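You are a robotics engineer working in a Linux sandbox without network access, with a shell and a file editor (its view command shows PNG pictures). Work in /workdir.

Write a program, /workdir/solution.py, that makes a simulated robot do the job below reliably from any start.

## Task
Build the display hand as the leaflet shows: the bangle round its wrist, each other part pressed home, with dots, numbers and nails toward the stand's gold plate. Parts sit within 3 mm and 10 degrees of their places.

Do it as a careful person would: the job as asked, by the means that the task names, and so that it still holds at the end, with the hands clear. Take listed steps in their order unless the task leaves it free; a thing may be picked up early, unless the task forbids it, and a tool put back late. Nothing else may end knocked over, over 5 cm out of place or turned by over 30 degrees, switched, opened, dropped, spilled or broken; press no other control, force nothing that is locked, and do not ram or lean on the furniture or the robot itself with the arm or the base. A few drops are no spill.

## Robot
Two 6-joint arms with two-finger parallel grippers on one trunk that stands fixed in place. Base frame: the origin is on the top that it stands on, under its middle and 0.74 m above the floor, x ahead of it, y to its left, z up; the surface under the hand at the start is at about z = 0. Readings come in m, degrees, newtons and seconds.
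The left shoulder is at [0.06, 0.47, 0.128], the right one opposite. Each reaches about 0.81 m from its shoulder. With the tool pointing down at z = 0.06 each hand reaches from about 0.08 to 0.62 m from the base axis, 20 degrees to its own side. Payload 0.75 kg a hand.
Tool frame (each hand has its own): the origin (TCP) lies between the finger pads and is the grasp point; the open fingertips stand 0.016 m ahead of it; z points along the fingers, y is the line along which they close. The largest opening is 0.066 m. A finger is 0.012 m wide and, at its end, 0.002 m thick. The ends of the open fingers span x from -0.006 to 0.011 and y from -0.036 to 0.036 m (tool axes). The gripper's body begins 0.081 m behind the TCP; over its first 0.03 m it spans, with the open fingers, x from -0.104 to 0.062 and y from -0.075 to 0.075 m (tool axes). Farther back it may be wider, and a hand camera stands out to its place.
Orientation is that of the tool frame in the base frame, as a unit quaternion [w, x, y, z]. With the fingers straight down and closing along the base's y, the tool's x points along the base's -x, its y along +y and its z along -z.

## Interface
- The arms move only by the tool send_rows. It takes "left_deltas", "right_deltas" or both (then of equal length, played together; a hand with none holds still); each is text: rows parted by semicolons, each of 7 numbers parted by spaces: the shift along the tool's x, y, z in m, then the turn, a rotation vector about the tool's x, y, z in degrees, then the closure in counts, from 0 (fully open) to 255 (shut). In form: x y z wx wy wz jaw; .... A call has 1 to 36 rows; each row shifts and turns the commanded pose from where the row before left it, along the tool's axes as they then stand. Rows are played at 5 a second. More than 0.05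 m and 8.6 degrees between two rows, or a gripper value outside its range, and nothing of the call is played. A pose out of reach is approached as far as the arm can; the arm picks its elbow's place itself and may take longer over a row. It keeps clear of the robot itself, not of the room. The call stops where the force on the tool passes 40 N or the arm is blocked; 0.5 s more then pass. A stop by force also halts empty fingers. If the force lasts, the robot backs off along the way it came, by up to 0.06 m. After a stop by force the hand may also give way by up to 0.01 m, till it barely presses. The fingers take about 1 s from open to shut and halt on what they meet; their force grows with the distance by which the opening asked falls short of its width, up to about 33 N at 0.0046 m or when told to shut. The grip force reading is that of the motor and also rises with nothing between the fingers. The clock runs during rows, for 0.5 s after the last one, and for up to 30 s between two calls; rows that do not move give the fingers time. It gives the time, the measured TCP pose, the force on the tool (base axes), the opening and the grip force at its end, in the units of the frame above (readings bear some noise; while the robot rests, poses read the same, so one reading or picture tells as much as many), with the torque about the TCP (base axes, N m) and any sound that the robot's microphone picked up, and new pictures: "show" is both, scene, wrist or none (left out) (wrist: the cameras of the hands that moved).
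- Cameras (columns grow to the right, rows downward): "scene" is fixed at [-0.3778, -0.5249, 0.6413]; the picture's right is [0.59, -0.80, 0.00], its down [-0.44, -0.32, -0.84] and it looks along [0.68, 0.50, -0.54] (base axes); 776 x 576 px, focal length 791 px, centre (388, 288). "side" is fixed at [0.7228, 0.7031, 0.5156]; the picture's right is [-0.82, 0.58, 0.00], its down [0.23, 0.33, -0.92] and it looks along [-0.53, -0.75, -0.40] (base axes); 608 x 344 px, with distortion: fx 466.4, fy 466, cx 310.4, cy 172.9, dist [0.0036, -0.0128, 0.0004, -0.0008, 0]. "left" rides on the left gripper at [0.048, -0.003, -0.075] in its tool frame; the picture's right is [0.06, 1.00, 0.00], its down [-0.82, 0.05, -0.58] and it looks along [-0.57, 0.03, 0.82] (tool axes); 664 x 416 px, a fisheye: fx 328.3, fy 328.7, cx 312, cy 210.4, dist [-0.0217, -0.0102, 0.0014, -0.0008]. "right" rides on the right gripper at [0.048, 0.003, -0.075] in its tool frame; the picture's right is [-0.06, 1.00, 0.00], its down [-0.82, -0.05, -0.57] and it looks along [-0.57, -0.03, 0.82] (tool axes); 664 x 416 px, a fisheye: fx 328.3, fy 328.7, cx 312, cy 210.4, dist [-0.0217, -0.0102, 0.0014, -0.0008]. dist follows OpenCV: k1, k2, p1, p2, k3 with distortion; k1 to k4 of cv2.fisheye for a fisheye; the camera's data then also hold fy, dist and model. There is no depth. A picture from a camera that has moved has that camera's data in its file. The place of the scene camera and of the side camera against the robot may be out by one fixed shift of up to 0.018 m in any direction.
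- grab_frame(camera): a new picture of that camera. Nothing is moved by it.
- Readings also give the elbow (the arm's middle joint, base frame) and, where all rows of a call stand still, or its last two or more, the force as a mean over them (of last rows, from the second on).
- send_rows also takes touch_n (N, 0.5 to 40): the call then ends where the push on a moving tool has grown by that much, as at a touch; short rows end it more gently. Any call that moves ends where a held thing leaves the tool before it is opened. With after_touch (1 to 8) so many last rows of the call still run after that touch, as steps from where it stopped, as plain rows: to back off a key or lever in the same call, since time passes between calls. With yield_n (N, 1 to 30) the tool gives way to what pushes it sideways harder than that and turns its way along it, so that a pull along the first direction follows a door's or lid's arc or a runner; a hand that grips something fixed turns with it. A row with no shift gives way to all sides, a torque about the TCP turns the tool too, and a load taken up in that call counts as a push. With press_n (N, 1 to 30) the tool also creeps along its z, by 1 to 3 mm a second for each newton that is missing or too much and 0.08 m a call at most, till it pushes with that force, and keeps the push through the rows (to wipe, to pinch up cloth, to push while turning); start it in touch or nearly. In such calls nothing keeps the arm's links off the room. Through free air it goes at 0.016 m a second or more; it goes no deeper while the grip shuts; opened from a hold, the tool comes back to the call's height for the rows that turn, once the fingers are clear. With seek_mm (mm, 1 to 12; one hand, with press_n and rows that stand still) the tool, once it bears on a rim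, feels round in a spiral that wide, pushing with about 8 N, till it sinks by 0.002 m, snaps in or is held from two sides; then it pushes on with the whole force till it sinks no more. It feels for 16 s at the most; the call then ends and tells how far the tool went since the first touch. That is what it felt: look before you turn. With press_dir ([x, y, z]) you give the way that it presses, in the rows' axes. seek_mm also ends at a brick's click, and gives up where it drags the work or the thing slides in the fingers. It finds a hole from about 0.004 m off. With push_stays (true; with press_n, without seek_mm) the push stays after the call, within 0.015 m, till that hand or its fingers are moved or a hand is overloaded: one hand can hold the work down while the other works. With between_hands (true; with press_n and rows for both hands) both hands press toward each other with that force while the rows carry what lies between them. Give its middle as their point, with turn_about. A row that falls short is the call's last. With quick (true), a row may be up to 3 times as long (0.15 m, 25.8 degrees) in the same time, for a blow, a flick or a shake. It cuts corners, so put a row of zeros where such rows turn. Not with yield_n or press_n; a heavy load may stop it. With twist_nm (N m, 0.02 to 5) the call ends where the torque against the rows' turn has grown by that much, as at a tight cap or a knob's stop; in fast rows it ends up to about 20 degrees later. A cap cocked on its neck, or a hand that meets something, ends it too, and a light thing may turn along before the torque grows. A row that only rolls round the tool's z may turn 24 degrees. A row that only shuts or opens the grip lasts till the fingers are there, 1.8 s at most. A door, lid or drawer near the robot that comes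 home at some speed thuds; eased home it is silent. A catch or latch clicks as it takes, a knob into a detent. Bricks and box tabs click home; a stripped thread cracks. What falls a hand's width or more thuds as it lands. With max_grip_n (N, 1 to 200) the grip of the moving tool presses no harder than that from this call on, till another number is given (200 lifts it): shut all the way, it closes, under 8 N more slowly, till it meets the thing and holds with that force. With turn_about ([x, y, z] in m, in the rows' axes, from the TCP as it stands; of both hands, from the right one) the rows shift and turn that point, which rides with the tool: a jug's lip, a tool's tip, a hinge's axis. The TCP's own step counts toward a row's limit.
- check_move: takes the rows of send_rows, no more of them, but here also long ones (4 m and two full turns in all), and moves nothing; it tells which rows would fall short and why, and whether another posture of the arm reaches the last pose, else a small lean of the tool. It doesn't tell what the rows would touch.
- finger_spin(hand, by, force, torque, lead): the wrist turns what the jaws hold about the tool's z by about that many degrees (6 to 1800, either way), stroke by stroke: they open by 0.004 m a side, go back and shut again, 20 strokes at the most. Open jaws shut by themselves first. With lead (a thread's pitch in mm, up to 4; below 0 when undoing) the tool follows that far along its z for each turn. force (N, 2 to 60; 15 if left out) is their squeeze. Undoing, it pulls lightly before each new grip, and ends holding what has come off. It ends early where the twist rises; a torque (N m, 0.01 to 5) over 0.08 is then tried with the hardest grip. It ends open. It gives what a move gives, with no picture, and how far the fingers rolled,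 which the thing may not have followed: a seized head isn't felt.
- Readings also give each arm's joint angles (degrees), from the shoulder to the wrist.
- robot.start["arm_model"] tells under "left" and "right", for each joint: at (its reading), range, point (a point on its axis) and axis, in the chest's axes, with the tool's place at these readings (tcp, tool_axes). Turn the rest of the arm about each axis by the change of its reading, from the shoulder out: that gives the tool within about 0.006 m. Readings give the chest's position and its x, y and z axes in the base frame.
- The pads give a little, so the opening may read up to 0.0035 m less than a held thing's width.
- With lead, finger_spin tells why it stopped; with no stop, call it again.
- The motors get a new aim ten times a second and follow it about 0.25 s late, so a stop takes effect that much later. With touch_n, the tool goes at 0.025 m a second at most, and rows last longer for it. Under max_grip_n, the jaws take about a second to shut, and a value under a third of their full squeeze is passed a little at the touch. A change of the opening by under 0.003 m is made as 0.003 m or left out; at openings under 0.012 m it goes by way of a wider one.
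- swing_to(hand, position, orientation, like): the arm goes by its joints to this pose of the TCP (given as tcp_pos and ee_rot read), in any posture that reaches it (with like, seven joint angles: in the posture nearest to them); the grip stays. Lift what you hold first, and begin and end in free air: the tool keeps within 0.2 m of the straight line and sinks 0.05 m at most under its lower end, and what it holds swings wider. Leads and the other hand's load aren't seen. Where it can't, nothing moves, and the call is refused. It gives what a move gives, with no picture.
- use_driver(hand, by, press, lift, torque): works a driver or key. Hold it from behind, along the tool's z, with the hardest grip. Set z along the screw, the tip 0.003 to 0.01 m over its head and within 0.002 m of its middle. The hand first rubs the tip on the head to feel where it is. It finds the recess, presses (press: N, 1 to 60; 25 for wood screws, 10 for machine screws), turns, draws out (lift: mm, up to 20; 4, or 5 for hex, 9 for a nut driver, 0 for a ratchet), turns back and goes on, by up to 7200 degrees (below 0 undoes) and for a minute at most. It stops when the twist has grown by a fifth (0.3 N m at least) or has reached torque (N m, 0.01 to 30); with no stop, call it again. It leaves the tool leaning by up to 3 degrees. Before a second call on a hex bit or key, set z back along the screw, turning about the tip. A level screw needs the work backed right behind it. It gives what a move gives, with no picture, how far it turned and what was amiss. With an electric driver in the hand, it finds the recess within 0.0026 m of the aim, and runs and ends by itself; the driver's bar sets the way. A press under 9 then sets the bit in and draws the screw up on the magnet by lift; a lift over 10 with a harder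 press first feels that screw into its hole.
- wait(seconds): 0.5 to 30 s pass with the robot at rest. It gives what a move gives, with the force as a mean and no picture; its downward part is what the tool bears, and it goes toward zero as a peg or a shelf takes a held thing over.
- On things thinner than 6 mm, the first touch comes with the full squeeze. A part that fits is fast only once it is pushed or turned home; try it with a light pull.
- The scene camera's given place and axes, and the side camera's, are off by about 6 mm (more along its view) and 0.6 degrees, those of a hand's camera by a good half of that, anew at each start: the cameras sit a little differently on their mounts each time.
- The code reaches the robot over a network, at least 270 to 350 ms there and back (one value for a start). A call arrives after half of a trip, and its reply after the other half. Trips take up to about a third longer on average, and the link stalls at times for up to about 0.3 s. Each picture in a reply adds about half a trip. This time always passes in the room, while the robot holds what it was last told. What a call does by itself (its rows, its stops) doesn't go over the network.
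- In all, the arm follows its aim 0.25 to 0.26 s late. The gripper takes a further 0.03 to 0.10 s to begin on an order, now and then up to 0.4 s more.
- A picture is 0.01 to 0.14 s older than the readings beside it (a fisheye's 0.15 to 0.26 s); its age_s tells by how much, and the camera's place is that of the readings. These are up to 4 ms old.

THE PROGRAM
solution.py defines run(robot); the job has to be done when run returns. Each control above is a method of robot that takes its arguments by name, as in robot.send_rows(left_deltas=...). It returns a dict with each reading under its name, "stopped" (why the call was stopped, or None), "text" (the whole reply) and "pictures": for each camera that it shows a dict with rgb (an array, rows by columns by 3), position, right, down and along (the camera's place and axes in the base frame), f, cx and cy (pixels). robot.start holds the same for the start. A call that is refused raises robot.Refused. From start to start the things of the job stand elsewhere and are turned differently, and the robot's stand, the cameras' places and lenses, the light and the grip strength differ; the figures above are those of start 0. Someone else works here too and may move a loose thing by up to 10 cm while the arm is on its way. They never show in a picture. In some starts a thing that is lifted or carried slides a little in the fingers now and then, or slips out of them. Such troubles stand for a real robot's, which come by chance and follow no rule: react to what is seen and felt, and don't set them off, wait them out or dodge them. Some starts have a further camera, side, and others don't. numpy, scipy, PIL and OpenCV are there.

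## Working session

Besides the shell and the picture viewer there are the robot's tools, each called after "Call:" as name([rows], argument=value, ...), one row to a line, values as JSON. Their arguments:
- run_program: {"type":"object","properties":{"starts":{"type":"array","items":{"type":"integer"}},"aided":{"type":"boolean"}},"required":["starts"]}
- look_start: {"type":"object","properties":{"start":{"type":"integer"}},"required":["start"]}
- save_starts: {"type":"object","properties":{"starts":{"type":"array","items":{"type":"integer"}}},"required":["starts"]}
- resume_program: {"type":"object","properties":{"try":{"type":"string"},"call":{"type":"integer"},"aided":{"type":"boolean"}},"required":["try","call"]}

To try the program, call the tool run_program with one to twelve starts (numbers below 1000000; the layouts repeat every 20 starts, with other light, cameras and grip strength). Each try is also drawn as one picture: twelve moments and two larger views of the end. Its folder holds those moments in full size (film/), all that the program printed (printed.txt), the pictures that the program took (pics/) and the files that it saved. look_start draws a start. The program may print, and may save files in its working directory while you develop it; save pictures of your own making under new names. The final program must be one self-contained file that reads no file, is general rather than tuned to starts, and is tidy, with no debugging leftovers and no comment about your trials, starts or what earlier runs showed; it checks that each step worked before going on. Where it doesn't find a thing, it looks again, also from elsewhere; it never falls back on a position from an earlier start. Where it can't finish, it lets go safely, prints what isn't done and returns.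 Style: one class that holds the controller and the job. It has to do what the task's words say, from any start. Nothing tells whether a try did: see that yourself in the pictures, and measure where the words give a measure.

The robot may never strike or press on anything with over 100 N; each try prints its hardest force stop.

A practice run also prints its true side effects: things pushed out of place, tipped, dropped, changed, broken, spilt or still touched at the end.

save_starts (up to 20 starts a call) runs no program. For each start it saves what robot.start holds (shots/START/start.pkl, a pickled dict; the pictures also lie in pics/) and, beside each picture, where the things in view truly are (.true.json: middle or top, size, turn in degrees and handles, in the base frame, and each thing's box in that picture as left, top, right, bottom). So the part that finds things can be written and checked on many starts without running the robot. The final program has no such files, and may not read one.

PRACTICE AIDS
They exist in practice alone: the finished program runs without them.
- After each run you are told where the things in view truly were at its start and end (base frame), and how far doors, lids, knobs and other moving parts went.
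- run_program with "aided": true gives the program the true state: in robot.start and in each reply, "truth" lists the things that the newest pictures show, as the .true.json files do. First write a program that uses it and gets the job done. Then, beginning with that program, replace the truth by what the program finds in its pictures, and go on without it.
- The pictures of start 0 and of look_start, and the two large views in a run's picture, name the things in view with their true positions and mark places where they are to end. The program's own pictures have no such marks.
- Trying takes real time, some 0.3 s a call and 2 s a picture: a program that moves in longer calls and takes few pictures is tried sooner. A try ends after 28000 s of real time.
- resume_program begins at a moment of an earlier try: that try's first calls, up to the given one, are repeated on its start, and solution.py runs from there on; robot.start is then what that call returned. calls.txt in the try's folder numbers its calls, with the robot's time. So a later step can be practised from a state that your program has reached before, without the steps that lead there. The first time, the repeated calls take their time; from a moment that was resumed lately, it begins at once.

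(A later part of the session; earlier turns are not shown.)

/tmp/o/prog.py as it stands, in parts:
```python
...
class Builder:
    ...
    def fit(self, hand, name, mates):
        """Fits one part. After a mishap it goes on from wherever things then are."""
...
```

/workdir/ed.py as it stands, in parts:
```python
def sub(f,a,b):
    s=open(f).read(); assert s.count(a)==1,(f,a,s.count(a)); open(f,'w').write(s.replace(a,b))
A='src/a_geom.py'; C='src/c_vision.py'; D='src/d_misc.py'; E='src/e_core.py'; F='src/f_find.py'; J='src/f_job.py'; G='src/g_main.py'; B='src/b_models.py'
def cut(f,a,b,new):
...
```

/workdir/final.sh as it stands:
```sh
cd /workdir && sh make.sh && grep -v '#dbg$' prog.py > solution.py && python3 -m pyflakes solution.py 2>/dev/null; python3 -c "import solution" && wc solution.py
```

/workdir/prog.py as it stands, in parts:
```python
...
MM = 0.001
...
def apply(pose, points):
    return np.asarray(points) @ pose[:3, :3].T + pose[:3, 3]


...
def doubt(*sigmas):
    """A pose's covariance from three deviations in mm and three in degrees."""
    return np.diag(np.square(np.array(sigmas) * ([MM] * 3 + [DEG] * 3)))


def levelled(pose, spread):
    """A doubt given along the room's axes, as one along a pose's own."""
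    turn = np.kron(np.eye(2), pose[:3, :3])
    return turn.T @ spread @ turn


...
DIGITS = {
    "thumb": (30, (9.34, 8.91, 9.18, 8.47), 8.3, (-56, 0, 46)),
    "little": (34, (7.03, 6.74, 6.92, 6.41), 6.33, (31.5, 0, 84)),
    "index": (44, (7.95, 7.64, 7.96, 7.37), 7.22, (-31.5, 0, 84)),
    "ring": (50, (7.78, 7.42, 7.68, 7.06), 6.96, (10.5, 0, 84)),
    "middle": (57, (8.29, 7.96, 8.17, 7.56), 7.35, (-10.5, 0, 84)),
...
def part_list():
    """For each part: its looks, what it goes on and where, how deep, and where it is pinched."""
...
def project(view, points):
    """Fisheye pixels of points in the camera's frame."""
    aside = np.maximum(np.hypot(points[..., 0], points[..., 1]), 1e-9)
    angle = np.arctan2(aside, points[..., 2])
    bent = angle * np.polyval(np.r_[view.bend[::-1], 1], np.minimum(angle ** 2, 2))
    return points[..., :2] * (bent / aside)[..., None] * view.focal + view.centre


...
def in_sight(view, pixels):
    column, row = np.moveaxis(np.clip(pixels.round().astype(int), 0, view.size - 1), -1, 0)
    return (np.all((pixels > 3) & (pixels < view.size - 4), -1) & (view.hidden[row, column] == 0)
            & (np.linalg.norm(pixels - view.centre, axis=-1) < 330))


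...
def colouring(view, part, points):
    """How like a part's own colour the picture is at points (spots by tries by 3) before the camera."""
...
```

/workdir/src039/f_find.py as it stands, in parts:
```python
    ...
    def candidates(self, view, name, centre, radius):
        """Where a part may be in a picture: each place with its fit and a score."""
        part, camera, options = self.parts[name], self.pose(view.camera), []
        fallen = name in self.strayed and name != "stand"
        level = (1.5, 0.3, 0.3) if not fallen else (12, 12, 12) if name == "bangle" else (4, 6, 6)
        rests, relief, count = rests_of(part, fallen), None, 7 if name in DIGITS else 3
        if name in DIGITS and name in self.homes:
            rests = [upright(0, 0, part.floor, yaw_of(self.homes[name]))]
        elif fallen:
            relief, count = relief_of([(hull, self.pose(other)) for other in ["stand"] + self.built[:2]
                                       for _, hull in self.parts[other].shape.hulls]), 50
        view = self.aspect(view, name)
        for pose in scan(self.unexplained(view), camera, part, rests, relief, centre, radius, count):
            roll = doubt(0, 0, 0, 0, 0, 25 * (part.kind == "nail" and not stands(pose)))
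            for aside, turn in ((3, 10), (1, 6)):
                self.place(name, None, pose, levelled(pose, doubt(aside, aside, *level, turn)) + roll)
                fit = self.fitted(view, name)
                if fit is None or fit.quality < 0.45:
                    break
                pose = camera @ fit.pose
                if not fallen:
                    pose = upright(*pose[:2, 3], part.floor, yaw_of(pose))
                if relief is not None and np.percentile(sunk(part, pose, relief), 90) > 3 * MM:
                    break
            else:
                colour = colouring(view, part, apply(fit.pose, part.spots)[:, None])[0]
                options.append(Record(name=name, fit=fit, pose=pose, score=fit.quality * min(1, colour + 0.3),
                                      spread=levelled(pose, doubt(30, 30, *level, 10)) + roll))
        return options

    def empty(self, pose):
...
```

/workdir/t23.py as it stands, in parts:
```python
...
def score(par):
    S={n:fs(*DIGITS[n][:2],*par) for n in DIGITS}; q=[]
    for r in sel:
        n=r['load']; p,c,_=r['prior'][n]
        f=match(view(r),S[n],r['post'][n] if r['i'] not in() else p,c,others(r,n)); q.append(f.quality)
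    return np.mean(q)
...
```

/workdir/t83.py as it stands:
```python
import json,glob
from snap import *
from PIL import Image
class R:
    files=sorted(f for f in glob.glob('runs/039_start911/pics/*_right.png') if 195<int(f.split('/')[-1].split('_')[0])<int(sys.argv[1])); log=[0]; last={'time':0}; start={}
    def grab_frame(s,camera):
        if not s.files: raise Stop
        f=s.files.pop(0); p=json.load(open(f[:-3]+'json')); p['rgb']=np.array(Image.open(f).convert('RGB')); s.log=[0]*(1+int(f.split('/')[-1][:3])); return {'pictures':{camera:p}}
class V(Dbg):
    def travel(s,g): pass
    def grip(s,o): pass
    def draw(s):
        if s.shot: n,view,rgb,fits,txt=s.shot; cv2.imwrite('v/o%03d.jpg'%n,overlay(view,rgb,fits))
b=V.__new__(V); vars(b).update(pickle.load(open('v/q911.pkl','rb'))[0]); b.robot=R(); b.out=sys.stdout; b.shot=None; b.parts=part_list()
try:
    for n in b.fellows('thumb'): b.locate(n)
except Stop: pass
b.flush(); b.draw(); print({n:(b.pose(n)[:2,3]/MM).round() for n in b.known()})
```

```bash
cd /workdir && sed -n 1,330p src/e_core.py
```

```text
# ---------------------------------------------------------------- the job

ROOM = 15 * MM
WOBBLE = doubt(0.4, 0.4, 0.4, 0.15, 0.15, 0.15)
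SHAPE_ERROR = doubt(0.15, 0.15, 0.2, 0.25, 0.25, 0.4)
GAP = 6 * MM  # over a seat's mouth, where a part is lined up; it arrives twice as high
# The jaws' play on each side before the grip and after it.
SPARE = {"wrist": (7 * MM, 3 * MM), "bangle": (3.5 * MM, 2.2 * MM), "palm": (5.5 * MM, 4 * MM),
         "finger": (6 * MM, 2.5 * MM), "nail": (6 * MM, 2.5 * MM)}
LIFT = 17 * MM
# Where a part is aimed, try after try: steps along its x and y, and a turn in degrees.
AIMS = ((0, 0, 0), (0, 0, 0), (-1, 0, 0), (1, 0, 0), (0, 0, -6), (0, 0, 6), (0, 1, 0), (0, -1, 0))
U = np.array([MM] * 3 + [DEG] * 3)  #dbg
TRUNK = np.concatenate([oval(z, radius, x=x, corners=16) for z, radius, x in (
    (20, 47, 0), (50, 47, 0), (80, 40, 0), (110, 30, -5), (150, 25, -15), (190, 25, -25))]) * MM


class Builder:
    def __init__(self, robot):
        self.robot = robot
        self.parts = part_list()
        self.arms = {}
        self.nodes = {}
        self.cov = np.zeros((0, 0))
        self.found = set()
        self.last_seen = {}
        self.homes = {}  # where the parts were set out
        self.strayed = {}  # where parts were when they got lost
        self.bounds = np.array([0.35, 0.3, 0.35])  # of the work: ahead, to the left, to the right
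        self.shunned = []  # poses of the jaws that have led to nothing
        self.misses = []  # places where a part was thought to be but could not be had
        self.felt = {name: [np.zeros(2)] for name in self.parts}  # how far off a part's seats turned out
        self.built = []
        self.move = self.load = None
        self.snapped = False
        for hand in ("left", "right"):
            self.set_up(hand, robot.start)

    def set_up(self, hand, start):
        chain = chain_of(start, hand)
        arm = self.arm = self.arms[hand] = Record(
            hand=hand, side=1 if hand == "left" else -1, jaws=hand + " jaws", camera=hand + " camera",
            chain=chain, joints=chain.rest, before=chain.rest, bias=np.zeros(6), anchored=False,
            rising=LAG_RISING.copy(), falling=LAG_FALLING.copy(), opening=OPENING,
            mount=inverse(tool_reading(start, hand)) @ camera_reading(start["pictures"][hand]))
        self.place(hand + " base", None, chain.shoulder, doubt(4, 4, 2, 0.5, 0.5, 0.5))
        self.place(hand + " joints", hand + " base", None, np.diag(JOINT_ERROR ** 2))
        self.place(hand + " tool", hand + " joints", np.eye(4), WOBBLE)
        self.place(arm.camera, hand + " tool", arm.mount, doubt(3.5, 3.5, 3.5, 0.5, 0.5, 0.5))
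        self.place(arm.jaws, hand + " tool", frame((1.05 * MM, 0.15 * MM, -0.27 * MM)),
                   doubt(0.4, 0.4, 0.4, 0.25, 0.25, 0.25))
        self.take_in(start)

    # ------------------------------------------------------------ where things are

    def place(self, name, parent, pose, spread):
        """Enters a frame afresh, with its pose on its parent and the doubt about that."""
        if name not in self.nodes:
            self.nodes[name] = Record(slot=slice(len(self.cov), len(self.cov) + 6))
            self.cov = np.pad(self.cov, (0, 6))
        node = self.nodes[name]
        node.parent, node.pose = parent, pose
        self.cov[node.slot] = self.cov[:, node.slot] = 0
        self.cov[node.slot, node.slot] = spread

    def loosen(self, name, spread):
        slot = self.nodes[name].slot
        self.cov[slot, slot] += spread

    def trace(self, name):
        """A frame's pose in the room, and its steps for each unknown of the filter."""
        if name is None:
            return np.eye(4), np.zeros((6, len(self.cov)))
        node = self.nodes[name]
        pose, own = node.pose, np.eye(6)
        if pose is None:
            arm = self.arms[name.split()[0]]
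            pose, own = forward(arm.chain, arm.joints + arm.bias)
        above, rates = self.trace(node.parent)
        rates = adjoint(inverse(pose)) @ rates
        rates[:, node.slot] += own
        return above @ pose, rates

    def between(self, origin, name):
        """The same as seen from another frame."""
        (start, start_rates), (end, end_rates) = self.trace(origin), self.trace(name)
        pose = inverse(start) @ end
        return pose, end_rates - adjoint(inverse(pose)) @ start_rates

    def pose(self, name, origin=None):
        return self.between(origin, name)[0]

    def hang(self, name, parent):
        """Lets a frame ride on another one from now on."""
        node = self.nodes[name]
        change = np.eye(len(self.cov))
        node.pose, change[node.slot] = self.between(parent, name)
        node.parent = parent
        self.cov = change @ self.cov @ change.T

    def spin(self, name, angle):
        """Turns the frame of a thing that looks alike both ways about its own z."""
        node, turn = self.nodes[name], upright(0, 0, 0, angle)
        node.pose = node.pose @ turn
        self.cov[node.slot] = adjoint(inverse(turn)) @ self.cov[node.slot]
        self.cov[:, node.slot] = self.cov[:, node.slot] @ adjoint(inverse(turn)).T

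    def fuse(self, origin, name, fit, error=SHAPE_ERROR):
        """Takes in a measurement of one frame's pose as seen from another."""
        done = np.zeros(len(self.cov))
        for _ in range(2):
            pose, rates = self.between(origin, name)
            spread = rates @ self.cov @ rates.T + error
            gain = self.cov @ rates.T @ np.linalg.inv(np.eye(6) + fit.info @ spread)
            change = gain @ (fit.pull + fit.info @ (step_to(pose, fit.at) + rates @ done)) - done
            done += change
            for key, node in self.nodes.items():
                if node.pose is None:
                    self.arms[key.split()[0]].bias += change[node.slot]
                else:
                    node.pose = moved(node.pose, change[node.slot])
        self.cov -= gain @ fit.info @ rates @ self.cov
        self.cov = (self.cov + self.cov.T) / 2

    def known(self):
        """The parts whose places are known: those found, unless what they sit on is lost."""
        return [name for name in self.parts
                if name in self.found and ("stand" in self.found or name not in self.built)]

    # ------------------------------------------------------------ looking

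    def photograph(self):
        arm = self.arm
        picture = self.robot.grab_frame(camera=arm.hand)["pictures"][arm.hand]
        self.stand_at(camera_reading(picture) @ inverse(arm.mount))
        view = view_of(picture)
        view.camera = arm.camera
        self.dbg_view(view, picture)  #dbg
        fit = None if self.load else self.fitted(view, arm.jaws, shape=jaw_edges(arm.width))
        if fit is not None and fit.quality > 0.5:
            self.fuse(view.camera, arm.jaws, fit)
        jaws = self.pose(arm.jaws, view.camera)
        for side in (1, -1):
            corners = project(view, apply(jaws, jaw_shadow(arm.width, side)))
            cv2.fillPoly(view.hidden, [corners.round().astype(np.int32)], 1)
        arm.view = view
        return view

    def in_the_way(self, view, name):
        others = set(self.known() + self.built * (name == "stand")) - {name}
        return [(self.parts[other].shape, self.pose(other, view.camera)) for other in others]

    def aspect(self, view, name):
        """The view in which a part shows best: a big one that has strayed may lie on the bare wood."""
        loose = name in self.strayed and (name not in self.found or self.nodes[name].parent is None)
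        return flushed(view) if loose and name in ("wrist", "palm") else view

    def fitted(self, view, name, slack=0, shape=None):
        """Matches a thing where it is expected, allowing for some more doubt than the filter has."""
        pose, rates = self.between(view.camera, name)
        return match(view, shape or self.parts[name].shape, pose,
                     rates @ self.cov @ rates.T + SHAPE_ERROR + slack,
                     [] if shape else self.in_the_way(view, name))

    def slack(self, name):
        """How a loose thing may have shifted unnoticed: in the jaws, on its seat or on the table."""
        parent = self.nodes[name].parent
        if parent is None:
            tipped = 3 if name in self.strayed and name != "stand" else 0.5
            return levelled(self.pose(name), doubt(5, 5, tipped, tipped, tipped, 5))
        if parent in self.parts:
            return doubt(3, 3, 3, 4, 4, 0) if name == "bangle" else doubt(0.3, 0.3, 4, 1, 1, 0)
        if self.parts[name].kind == "nail":
            return doubt(0.5, 0.5, 5, 1.5, 1.5, 1.5)
        if self.parts[name].kind == "finger":
            return doubt(0, 0, 5, 0, 0, 1.5) + self.in_jaws(name, doubt(0.5, 0.3, 0, 1, 4, 0))
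        return self.in_jaws(name, doubt(3, 0.3, 4, 3 if name == "bangle" else 1, 7, 4))

    def in_jaws(self, name, spread):
        """A doubt given along the jaws' axes at their tips, as a doubt about the held part."""
        carry = adjoint(inverse(self.nodes[name].pose) @ frame(PINCH))
        return carry @ spread @ carry.T

    def see(self, view, name):
        """True if a part shows about where it is expected, False if not, None if it is out of sight."""
        view = self.aspect(view, name)
        fit = self.fitted(view, name)
        if fit is not None and fit.quality < 0.8 and (name not in self.built or name == "bangle"):
            other = self.fitted(view, name, self.slack(name))
            if other is not None and other.count > 35 and other.quality > max(fit.quality + 0.12, 0.58):
                self.note('  shifted', name, '%.2f -> %.2f' % (fit.quality, other.quality), step_to(self.pose(name, view.camera), other.pose) / U)  #dbg
                self.loosen(name, self.slack(name))
                fit = other
        self.dbg_fit(view, name, fit)  #dbg
        if fit is not None and fit.quality > 0.5:
            self.fuse(view.camera, name, fit)
            return True
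        return None if fit is None or fit.count < 30 else False

    def see_held(self, view, name):
        """Where a held part's foot doesn't stand out, the rest tells only how far up or down it is."""
        shape, pose = self.parts[name].shape, self.pose(name, view.camera)
        plain, whole = (len(outline(view, shape, pose, others).cue)
                        for others in (self.in_the_way(view, name), []))
        if plain >= 0.8 * whole:
            self.loosen(name, self.in_jaws(name, doubt(0.4, 0.1, 0.4, 0.3, 0.8, 0.4)))
            return self.see(view, name)
        fit = self.fitted(view, name, doubt(0, 0, 5, 0, 0, 0))
        self.dbg_fit(view, name, fit)  #dbg
        if fit is None or fit.quality <= 0.55:
            return None if fit is None or fit.count < 30 else False
        slid = step_to(pose, fit.pose)[2]
        if abs(slid) > 1.8 * MM:
            self.note('  slid', name, '%.1f' % (slid / MM))  #dbg
            self.nodes[name].pose = self.nodes[name].pose @ frame(UP * slid)
        return True

    def look(self, needed=None):
        """Updates all that the hand's camera sees, and returns the parts that fail to show."""
        view = self.photograph()
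        absent = [name for name in self.known()
                  if (self.see_held if name == self.load else self.see)(view, name) is False]
        if needed in absent:
            self.lose(needed)
            self.found -= {name for name in absent if self.nodes[name].parent is None}
            raise RuntimeError(f"the {needed} is not where it was")
        return absent

    def lose(self, name):
        self.last_seen[name] = self.strayed[name] = self.pose(name)
        self.found.discard(name)
        if name == self.load:
            self.load = None

    # ------------------------------------------------------------ moving

    def stand_at(self, tool):
        """Notes the arm's pose. Part of its error is new after a move, the more the longer that was."""
        arm, node = self.arm, self.nodes[self.arm.hand + " tool"]
        joints = backward(arm.chain, inverse(arm.chain.shoulder) @ tool, arm.joints)
        if joints is None:
            return
        kept = np.exp(-np.linalg.norm(joints - arm.before))
        node.pose = moved(np.eye(4), kept * step_to(np.eye(4), node.pose))
        self.cov[node.slot] *= kept
        self.cov[:, node.slot] *= kept
        self.cov[node.slot, node.slot] += (1 - kept ** 2) * WOBBLE
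        arm.joints = arm.before = joints

    def take_in(self, reply):
        arm = self.arm
        arm.joints = np.array(reply[arm.hand + "_joint angles"])[JOINTS] * DEG
        arm.width = reply[arm.hand + "_width"]
        arm.force = np.array(reply[arm.hand + "_wrist_force"])
        self.snapped |= "snap" in (reply.get("heard") or "")
        self.stand_at(tool_reading(reply, arm.hand))
        if reply["stopped"] or not arm.anchored:
            arm.asked, arm.anchored = arm.joints, False
        if reply["stopped"] or reply.get("heard"): self.note('  !', (reply["stopped"] or '')[:90], reply.get("heard"), 'F', arm.force, 'w %.1f' % (arm.width / MM))  #dbg
        if self.load and arm.width < 0.4 * self.move.width:
            self.lose(self.load)
            raise RuntimeError("it slipped out of the jaws")

    def jaws_at(self, arm, joints):
        base, tool, jaws = (self.nodes[f"{arm.hand} {key}"].pose for key in ("base", "tool", "jaws"))
        return base @ forward(arm.chain, joints + arm.bias)[0] @ tool @ jaws

    def joints_for(self, arm, pose, seed=None):
        """The readings at which the jaws truly stand at a pose; None if that is out of reach."""
        base, tool, jaws = (self.nodes[f"{arm.hand} {key}"].pose for key in ("base", "tool", "jaws"))
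        joints = backward(arm.chain, inverse(base) @ pose @ inverse(tool @ jaws),
                          None if seed is None else seed + arm.bias)
        return None if joints is None else joints - arm.bias

    def reaches(self, arm, pose, seed=None):
        joints = self.joints_for(arm, pose, seed)
        return joints if allowed(arm.chain, joints) else None

    def anchor(self, asked):
        """Gives a joint command outright. Rows only add to it, and their small errors add up too."""
        arm = self.arm
        tool = arm.chain.shoulder @ forward(arm.chain, asked)[0]
        reply = self.robot.swing_to(
            hand=arm.hand, position=tool[:3, 3].tolist(), like=np.insert(asked / DEG, 2, 0).tolist(),
            orientation=np.roll(Rotation.from_matrix(tool[:3, :3]).as_quat(), 1).tolist())
        arm.asked, arm.anchored = asked, True
        self.take_in(reply)

    def relaxed(self):
        """The command that just holds the arm where it is."""
        arm = self.arm
        return arm.joints + heft(arm.chain, arm.joints) * (arm.rising + arm.falling) / 2

    def send(self, commands, **options):
        """Plays joint commands as rows, with the jaws at the arm's opening."""
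        arm = self.arm
        count = int(np.clip(round(255 * (1 - arm.opening / OPENING)), 0, 255))
        rows, last = [], forward(arm.chain, arm.asked)[0]
        for command in commands:
            step = step_to(last, forward(arm.chain, command)[0])
            pieces = int(max(np.linalg.norm(step[:3]) / 0.047, np.linalg.norm(step[3:]) / (8.2 * DEG)))
            for joints in np.linspace(arm.asked, command, pieces + 2)[1:]:
                tool = forward(arm.chain, joints)[0]
                step = step_to(last, tool) / [1, 1, 1, DEG, DEG, DEG]
                rows.append(" ".join(f"{value:.6f}" for value in step) + f" {count}")
                last = tool
            arm.asked = command
        for first in range(0, len(rows), 36):
            reply = self.robot.send_rows(**{arm.hand + "_deltas": "; ".join(rows[first:first + 36])},
                                         **options)
            self.take_in(reply)
            if reply["stopped"]:
                return False
        return True

    def drive(self, path):
        """Follows a path of joint angles through free air. Each command leads its joint by what
        friction and weight take from it, and that lead is learned from long moves."""
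        arm = self.arm
        lead = np.clip((arm.asked - arm.joints) / heft(arm.chain, arm.joints), arm.falling, arm.rising)
        last, run, commands = arm.joints, np.zeros(6), []
        for joints in path:
            step = (joints - last) * (np.abs(joints - last) > 0.015 * DEG)
            last, run = last + step, run * (run * step >= 0) + step
            lead = np.select([run > 0, run < 0], [arm.rising, arm.falling], lead)
            commands.append(joints + lead * heft(arm.chain, joints))
        self.play(commands)
        self.dbg_lag(run)  #dbg
        lag = (arm.asked - arm.joints) / heft(arm.chain, arm.joints)
        for known, side in ((arm.rising, 1), (arm.falling, -1)) if arm.anchored else ():
```

```bash
cd /workdir && grep -n "cloud" src/b_models.py src/a_geom.py | head; grep -n -i -A14 "^def finger" src/b_models.py | head -60; python3 - <<'E'
from prog import *
P=part_list()
for n in DIGITS:
    c=P[n].shape.cloud/MM; print(n,len(c),c.min(0).round(1),c.max(0).round(1),np.histogram(c[:,2],8)[0],P[n].floor)
E
```

```text
src/b_models.py:93:    shape.cloud = points[np.unique((points / (3 * MM)).round(), axis=0, return_index=True)[1]]
src/b_models.py:268:    return pose @ shifted(lean, -UP * apply(lean, part.shape.cloud)[:, 2].min())
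src/a_geom.py:187:def forearm_clears(chain, joints, cloud):
src/a_geom.py:191:    return cdist(points, cloud).min() > 55 * MM
126:def finger_shape(length, radii):
127-    body = [oval(length * k / 3, radius) for k, radius in enumerate(radii)]
128-    upper = [oblong(length + z, 3.2 - inset, 2.35 - inset) for z, inset in ((0, 0), (6.1, 0), (7.6, 0.85))]
129-    lower = [oblong(-10.7, 3.6, 2.8), oblong(0, 3.7, 2.9)]
130-    return shape_of(loft(body, SKIN, top=ANY), loft(upper, PALE, foot=UNSEEN), loft(lower, UNSEEN))
131-
132-
133-def nail_shape(radius):
134-    body = [oval(0, radius - 0.1)] + [oval(12.3 + 10.5 * np.sin(a), radius * np.cos(a))
135-                                      for a in np.linspace(0, 1.5, 7)]
136-    plate = [oval(z, radius * wide, 2.05 * thick, y=1.5 - radius, corners=16) for z, wide, thick in
137-             zip(np.linspace(8.4, 34, 5), (0.41, 0.79, 0.74, 0.58, 0.05), (0.6, 1, 1, 0.8, 0.2))]
138-    return shape_of(loft(body, SKIN), loft(plate, ANY))
139-
140-
thumb 291 [ -9.3  -9.3 -10.7] [ 9.3  9.3 37.6] [16 36 48 40 48 40 52 11] 0.017
little 247 [ -6.9  -6.9 -10.7] [ 7.   6.9 41.6] [16 28 48 32 32 32 40 19] 0.017
index 337 [ -8.   -8.  -10.7] [ 8.   8.  51.6] [16 60 48 44 48 48 36 37] 0.017
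ring 293 [ -7.8  -7.8 -10.7] [ 7.8  7.8 57.6] [20 56 40 32 40 36 32 37] 0.017
middle 343 [ -8.3  -8.3 -10.7] [ 8.3  8.3 64.6] [20 48 40 48 48 48 48 43] 0.017
```

```bash
cd /workdir && python3 - <<'E'
from ed import *
sub('src/f_find.py','''                colour = colouring(view, part, apply(fit.pose, part.spots)[:, None])[0]
                options.append(Record(name=name, fit=fit, pose=pose, score=fit.quality * min(1, colour + 0.3),
                                      spread=levelled(pose, doubt(30, 30, *level, 10)) + roll))
        return options
''','''                options.append(Record(name=name, fit=fit, pose=pose, score=self.likeness(view, name, fit),
                                      spread=levelled(pose, doubt(30, 30, *level, 10)) + roll))
        return options

    def likeness(self, view, name, fit):
        """A fit's score. Fingers differ by length, so the longest must have room to show there."""
        part = self.parts[name]
        colour = colouring(view, part, apply(fit.pose, part.spots)[:, None])[0]
        room = in_sight(view, project(view, apply(fit.pose, self.parts["middle"].shape.cloud))).mean()
        return fit.quality * min(1, colour + 0.3) * (0.58 if name in DIGITS and room < 0.9 else 1)
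''')
E
sh make.sh; timeout 570 python3 t83.py 240 > v/t83.txt 2>&1; cut -c1-330 v/t83.txt | grep -v " row " | head -70;  tail -1 v/t83.txt
```

```text
[0 0] vantage right [317.9 -53.7  58.3] 0.3 30 55 0
[196] look sta 0.90/116/20.4 wri 0.60/28/0.5
[196 0]   shifted bangle 0.62 -> 0.74 [ 1.3 -0.7  2.4  0.2  0.3 -0. ]
[196] look ban 0.74/87/2.9 pal 0.76/256/1.2
[196 0] vantage right [ 270. -250.    0.] 0.34 22 35 0
[199] look sta 0.95/66/2.7 ban 0.75/51/1.0 pal 0.78/92/0.4
[199 0]   scores ['thu', 'lit', 'ind', 'rin', 'mid', 'thu', 'lit', 'ind', 'rin', 'mid'] [[52, 50, 0, 0, 0, 0, 0, 0], [60, 65, 75, 0, 0, 0, 0, 0], [67, 78, 56, 0, 0, 0, 0, 0], [83, 72, 52, 0, 0, 0, 0, 0], [61, 61, 0, 0, 0, 0, 0, 0], [0, 0, 0, 71, 0, 0, 0, 0], [0, 0, 0, 0, 71, 0, 0, 0], [0, 0, 0, 0, 0, 85, 0, 0], [0, 0, 0, 0, 0, 0
[199] look lit 0.76/33/0.0 ind 0.78/40/0.1 rin 0.83/42/0.3 thuN 0.71/28/0.5 litN 0.71/24/0.9 indN 0.86/28/1.0 rinN 0.50/27/0.9 midN 0.96/26/0.8
[199 0] vantage right [ 375.9 -247.9   36.9] 0.22 42 -11 0
[203] look sta 0.94/77/2.8 wri 0.70/29/0.9 ban 0.52/50/0.5
[203 0]   scores ['thu', 'lit', 'ind', 'rin', 'mid'] [[42, 76, 56, 55, 0, 0], [43, 0, 0, 0, 72, 48], [56, 50, 85, 0, 49, 67], [41, 0, 65, 0, 50, 81], [41, 48, 60, 0, 0, 63]]
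[203] look thu 0.77/55/0.1 lit 0.73/53/0.2 ind 0.85/68/0.2 rin 0.82/71/0.0
[203] look thu 0.78/56/0.7
[203] look lit 0.73/53/0.0
[203] look ind 0.83/69/0.4
[203] look rin 0.82/72/0.3
[203 0]   marks ['thumb', 'little', 'index', 'ring'] 0.5 1.5
[203 0] vantage right [ 291.5 -297.4   23.9] 0.22 42 -15 0
[206] look sta 0.98/83/1.9 wri 0.37/25/0.3 ban 0.64/58/0.1 pal 0.63/30/0.3 thu 0.81/48/0.3 lit 0.84/47/0.8 rin 0.81/62/0.7
[206 0]   scores ['thu', 'lit', 'ind', 'rin', 'mid'] [[76, 0, 0, 0, 0], [0, 94, 0, 0, 0], [0, 0, 90, 0, 0], [0, 0, 0, 86, 0], [0, 0, 0, 0, 88]]
[206] look thuN 0.76/53/0.0 litN 0.94/40/0.1 indN 0.91/40/0.1 rinN 0.86/45/0.2 midN 0.89/52/0.2
[206] look thuN 0.80/55/0.2
[206] look litN 0.93/39/0.3
[206] look indN 0.93/40/0.5
[206] look rinN 0.87/45/0.2
[206] look midN 0.88/51/0.2
[206 0] vantage right [ 377.5 -267.2    0. ] 0.34 22 26 0
[209] look sta 0.96/66/0.8 ban 0.84/47/0.3 pal 0.85/50/0.1 thu 0.83/46/0.6 lit 0.72/38/0.1 ind 0.79/45/0.8 rin 0.74/47/0.0 thuN 0.90/28/0.4 litN 0.84/21/0.3 rinN 0.91/23/0.2 midN 0.91/22/0.1
[209 0]   scores ['mid'] [[78]]
[209] look mid 0.79/51/0.0
[209 0] vantage right [ 388.9 -360.1   36.9] 0.22 42 -14 0
[213] look sta 0.94/87/0.3 wri 0.41/15/0.2
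[213 0]   shifted bangle 0.57 -> 0.71 [-2.   1.3  1.9 -2.6  0.2 -0. ]
[213] look ban 0.71/49/3.0 pal 0.70/127/0.5 thu 0.98/20/0.3 lit 0.76/52/0.1 ind 0.79/69/0.1 rin 0.81/71/0.1 thuN 0.81/21/0.1 litN 0.93/36/0.4 indN 0.93/34/0.6 rinN 0.91/37/0.0
[213 0]   scores ['mid'] [[41]]
[213 0] vantage right [ 388.9 -360.1   36.9] 0.22 42 36 0
[216] look sta 0.95/85/0.9 ban 0.73/57/2.7 thu 0.81/67/0.4 lit 0.80/59/0.1 ind 0.85/68/0.2 rin 0.82/74/0.1
[216 0]   scores ['mid'] [[79, 46]]
[216] look mid 0.80/86/0.4
[216] look mid 0.81/85/0.2
[216] look thu 0.81/67/0.1
[216] look lit 0.80/59/0.1
[216] look ind 0.86/68/0.1
[216] look rin 0.83/74/0.0
[216 0]   marks ['middle'] 0.6 0.5
[216 0] vantage right [ 388.9 -360.1   36.9] 0.22 42 -64 0
[219] look thu 0.70/37/0.4 lit 0.72/26/0.2 ind 0.77/58/0.1 rin 0.74/46/0.2 thuN 0.89/39/0.7 rinN 0.90/30/0.6 midN 0.88/38/0.5
[219 0]   scores ['mid'] [[78, 55]]
[219] look mid 0.78/46/0.7
[219] look mid 0.77/48/1.0
[219] look thu 0.70/37/0.1
[219] look lit 0.73/27/0.1
[219] look ind 0.75/59/0.0
[219] look rin 0.76/45/0.1
[219 0]   marks ['middle'] 0.5 0.5
[219 0] vantage right [ 388.9 -360.1   36.9] 0.22 42 86 0
[224] look sta 0.96/109/0.8 wri 0.33/35/0.1 ban 0.70/77/0.7 pal 0.77/117/0.3 lit 0.79/43/0.2 ind 0.78/54/0.1 rin 0.86/70/0.1 thuN 0.90/41/0.1 midN 0.96/39/0.2
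[224 0]   scores ['mid'] [[]]
[224 0] vantage right [ 388.9 -360.1   36.9] 0.22 42 -114 0
[228] look sta 0.97/43/0.6 pal 0.84/142/0.2 thu 0.83/36/0.6 lit 0.76/33/0.3 ind 0.79/62/0.1 rin 0.75/51/0.1 thuN 0.86/36/0.1 litN 0.94/27/0.1 indN 0.95/26/0.2 rinN 0.95/30/0.1 midN 0.95/36/0.1
[228 0]   scores ['mid'] [[72]]
[228] look mid 0.73/48/1.8
[228] look mid 0.71/48/0.7
[228] look thu 0.84/36/0.2
[228] look lit 0.78/33/0.2
[228] look ind 0.77/64/0.0
[228] look rin 0.75/51/0.1
[228 0]   marks ['middle'] 0.5 0.5
[228 0] vantage right [ 330. -180.    0.] 0.34 22 38 0
[232] look sta 0.98/47/0.1 ban 0.68/34/0.5 thu 0.77/42/0.2 lit 0.75/34/0.0 rin 0.79/42/0.2 thuN 0.85/27/0.1 litN 0.78/22/0.1 indN 0.80/25/0.3 rinN 0.84/25/0.1 midN 0.96/26/0.1
{'stand': array([314., -57.]), 'wrist': array([313., -56.]), 'bangle': array([315., -56.]), 'palm': array([314., -57.]), 'thumb': array([ 384., -323.]), 'little': array([ 379., -287.]), 'index': array([ 368., -213.]), 'ring': array([ 374., -250.]), 'thumb nail': array([ 285., -262.]), 'little nail': array([ 295., -336.]), 'index nail': array([ 300., -372.]), 'ring nail': array([ 290., -299.]), 'middle nail': array([ 279., -226.])}
```

```bash
cd /workdir && sh final.sh && cp solution.py sol041.py && cp prog.py prog041.py && cp -r src src041 && diff sol039.py solution.py; python3 -c "import solution; print('ok')"; awk 'length>112' solution.py | wc -l
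```

```text
  2060  13219 104652 solution.py
1462,1463c1462
<                 colour = colouring(view, part, apply(fit.pose, part.spots)[:, None])[0]
<                 options.append(Record(name=name, fit=fit, pose=pose, score=fit.quality * min(1, colour + 0.3),
---
>                 options.append(Record(name=name, fit=fit, pose=pose, score=self.likeness(view, name, fit),
1465a1465,1471
> 
>     def likeness(self, view, name, fit):
>         """A fit's score. Fingers differ by length, so the longest must have room to show there."""
>         part = self.parts[name]
>         colour = colouring(view, part, apply(fit.pose, part.spots)[:, None])[0]
>         room = in_sight(view, project(view, apply(fit.pose, self.parts["middle"].shape.cloud))).mean()
>         return fit.quality * min(1, colour + 0.3) * (0.58 if name in DIGITS and room < 0.9 else 1)
ok
0
```

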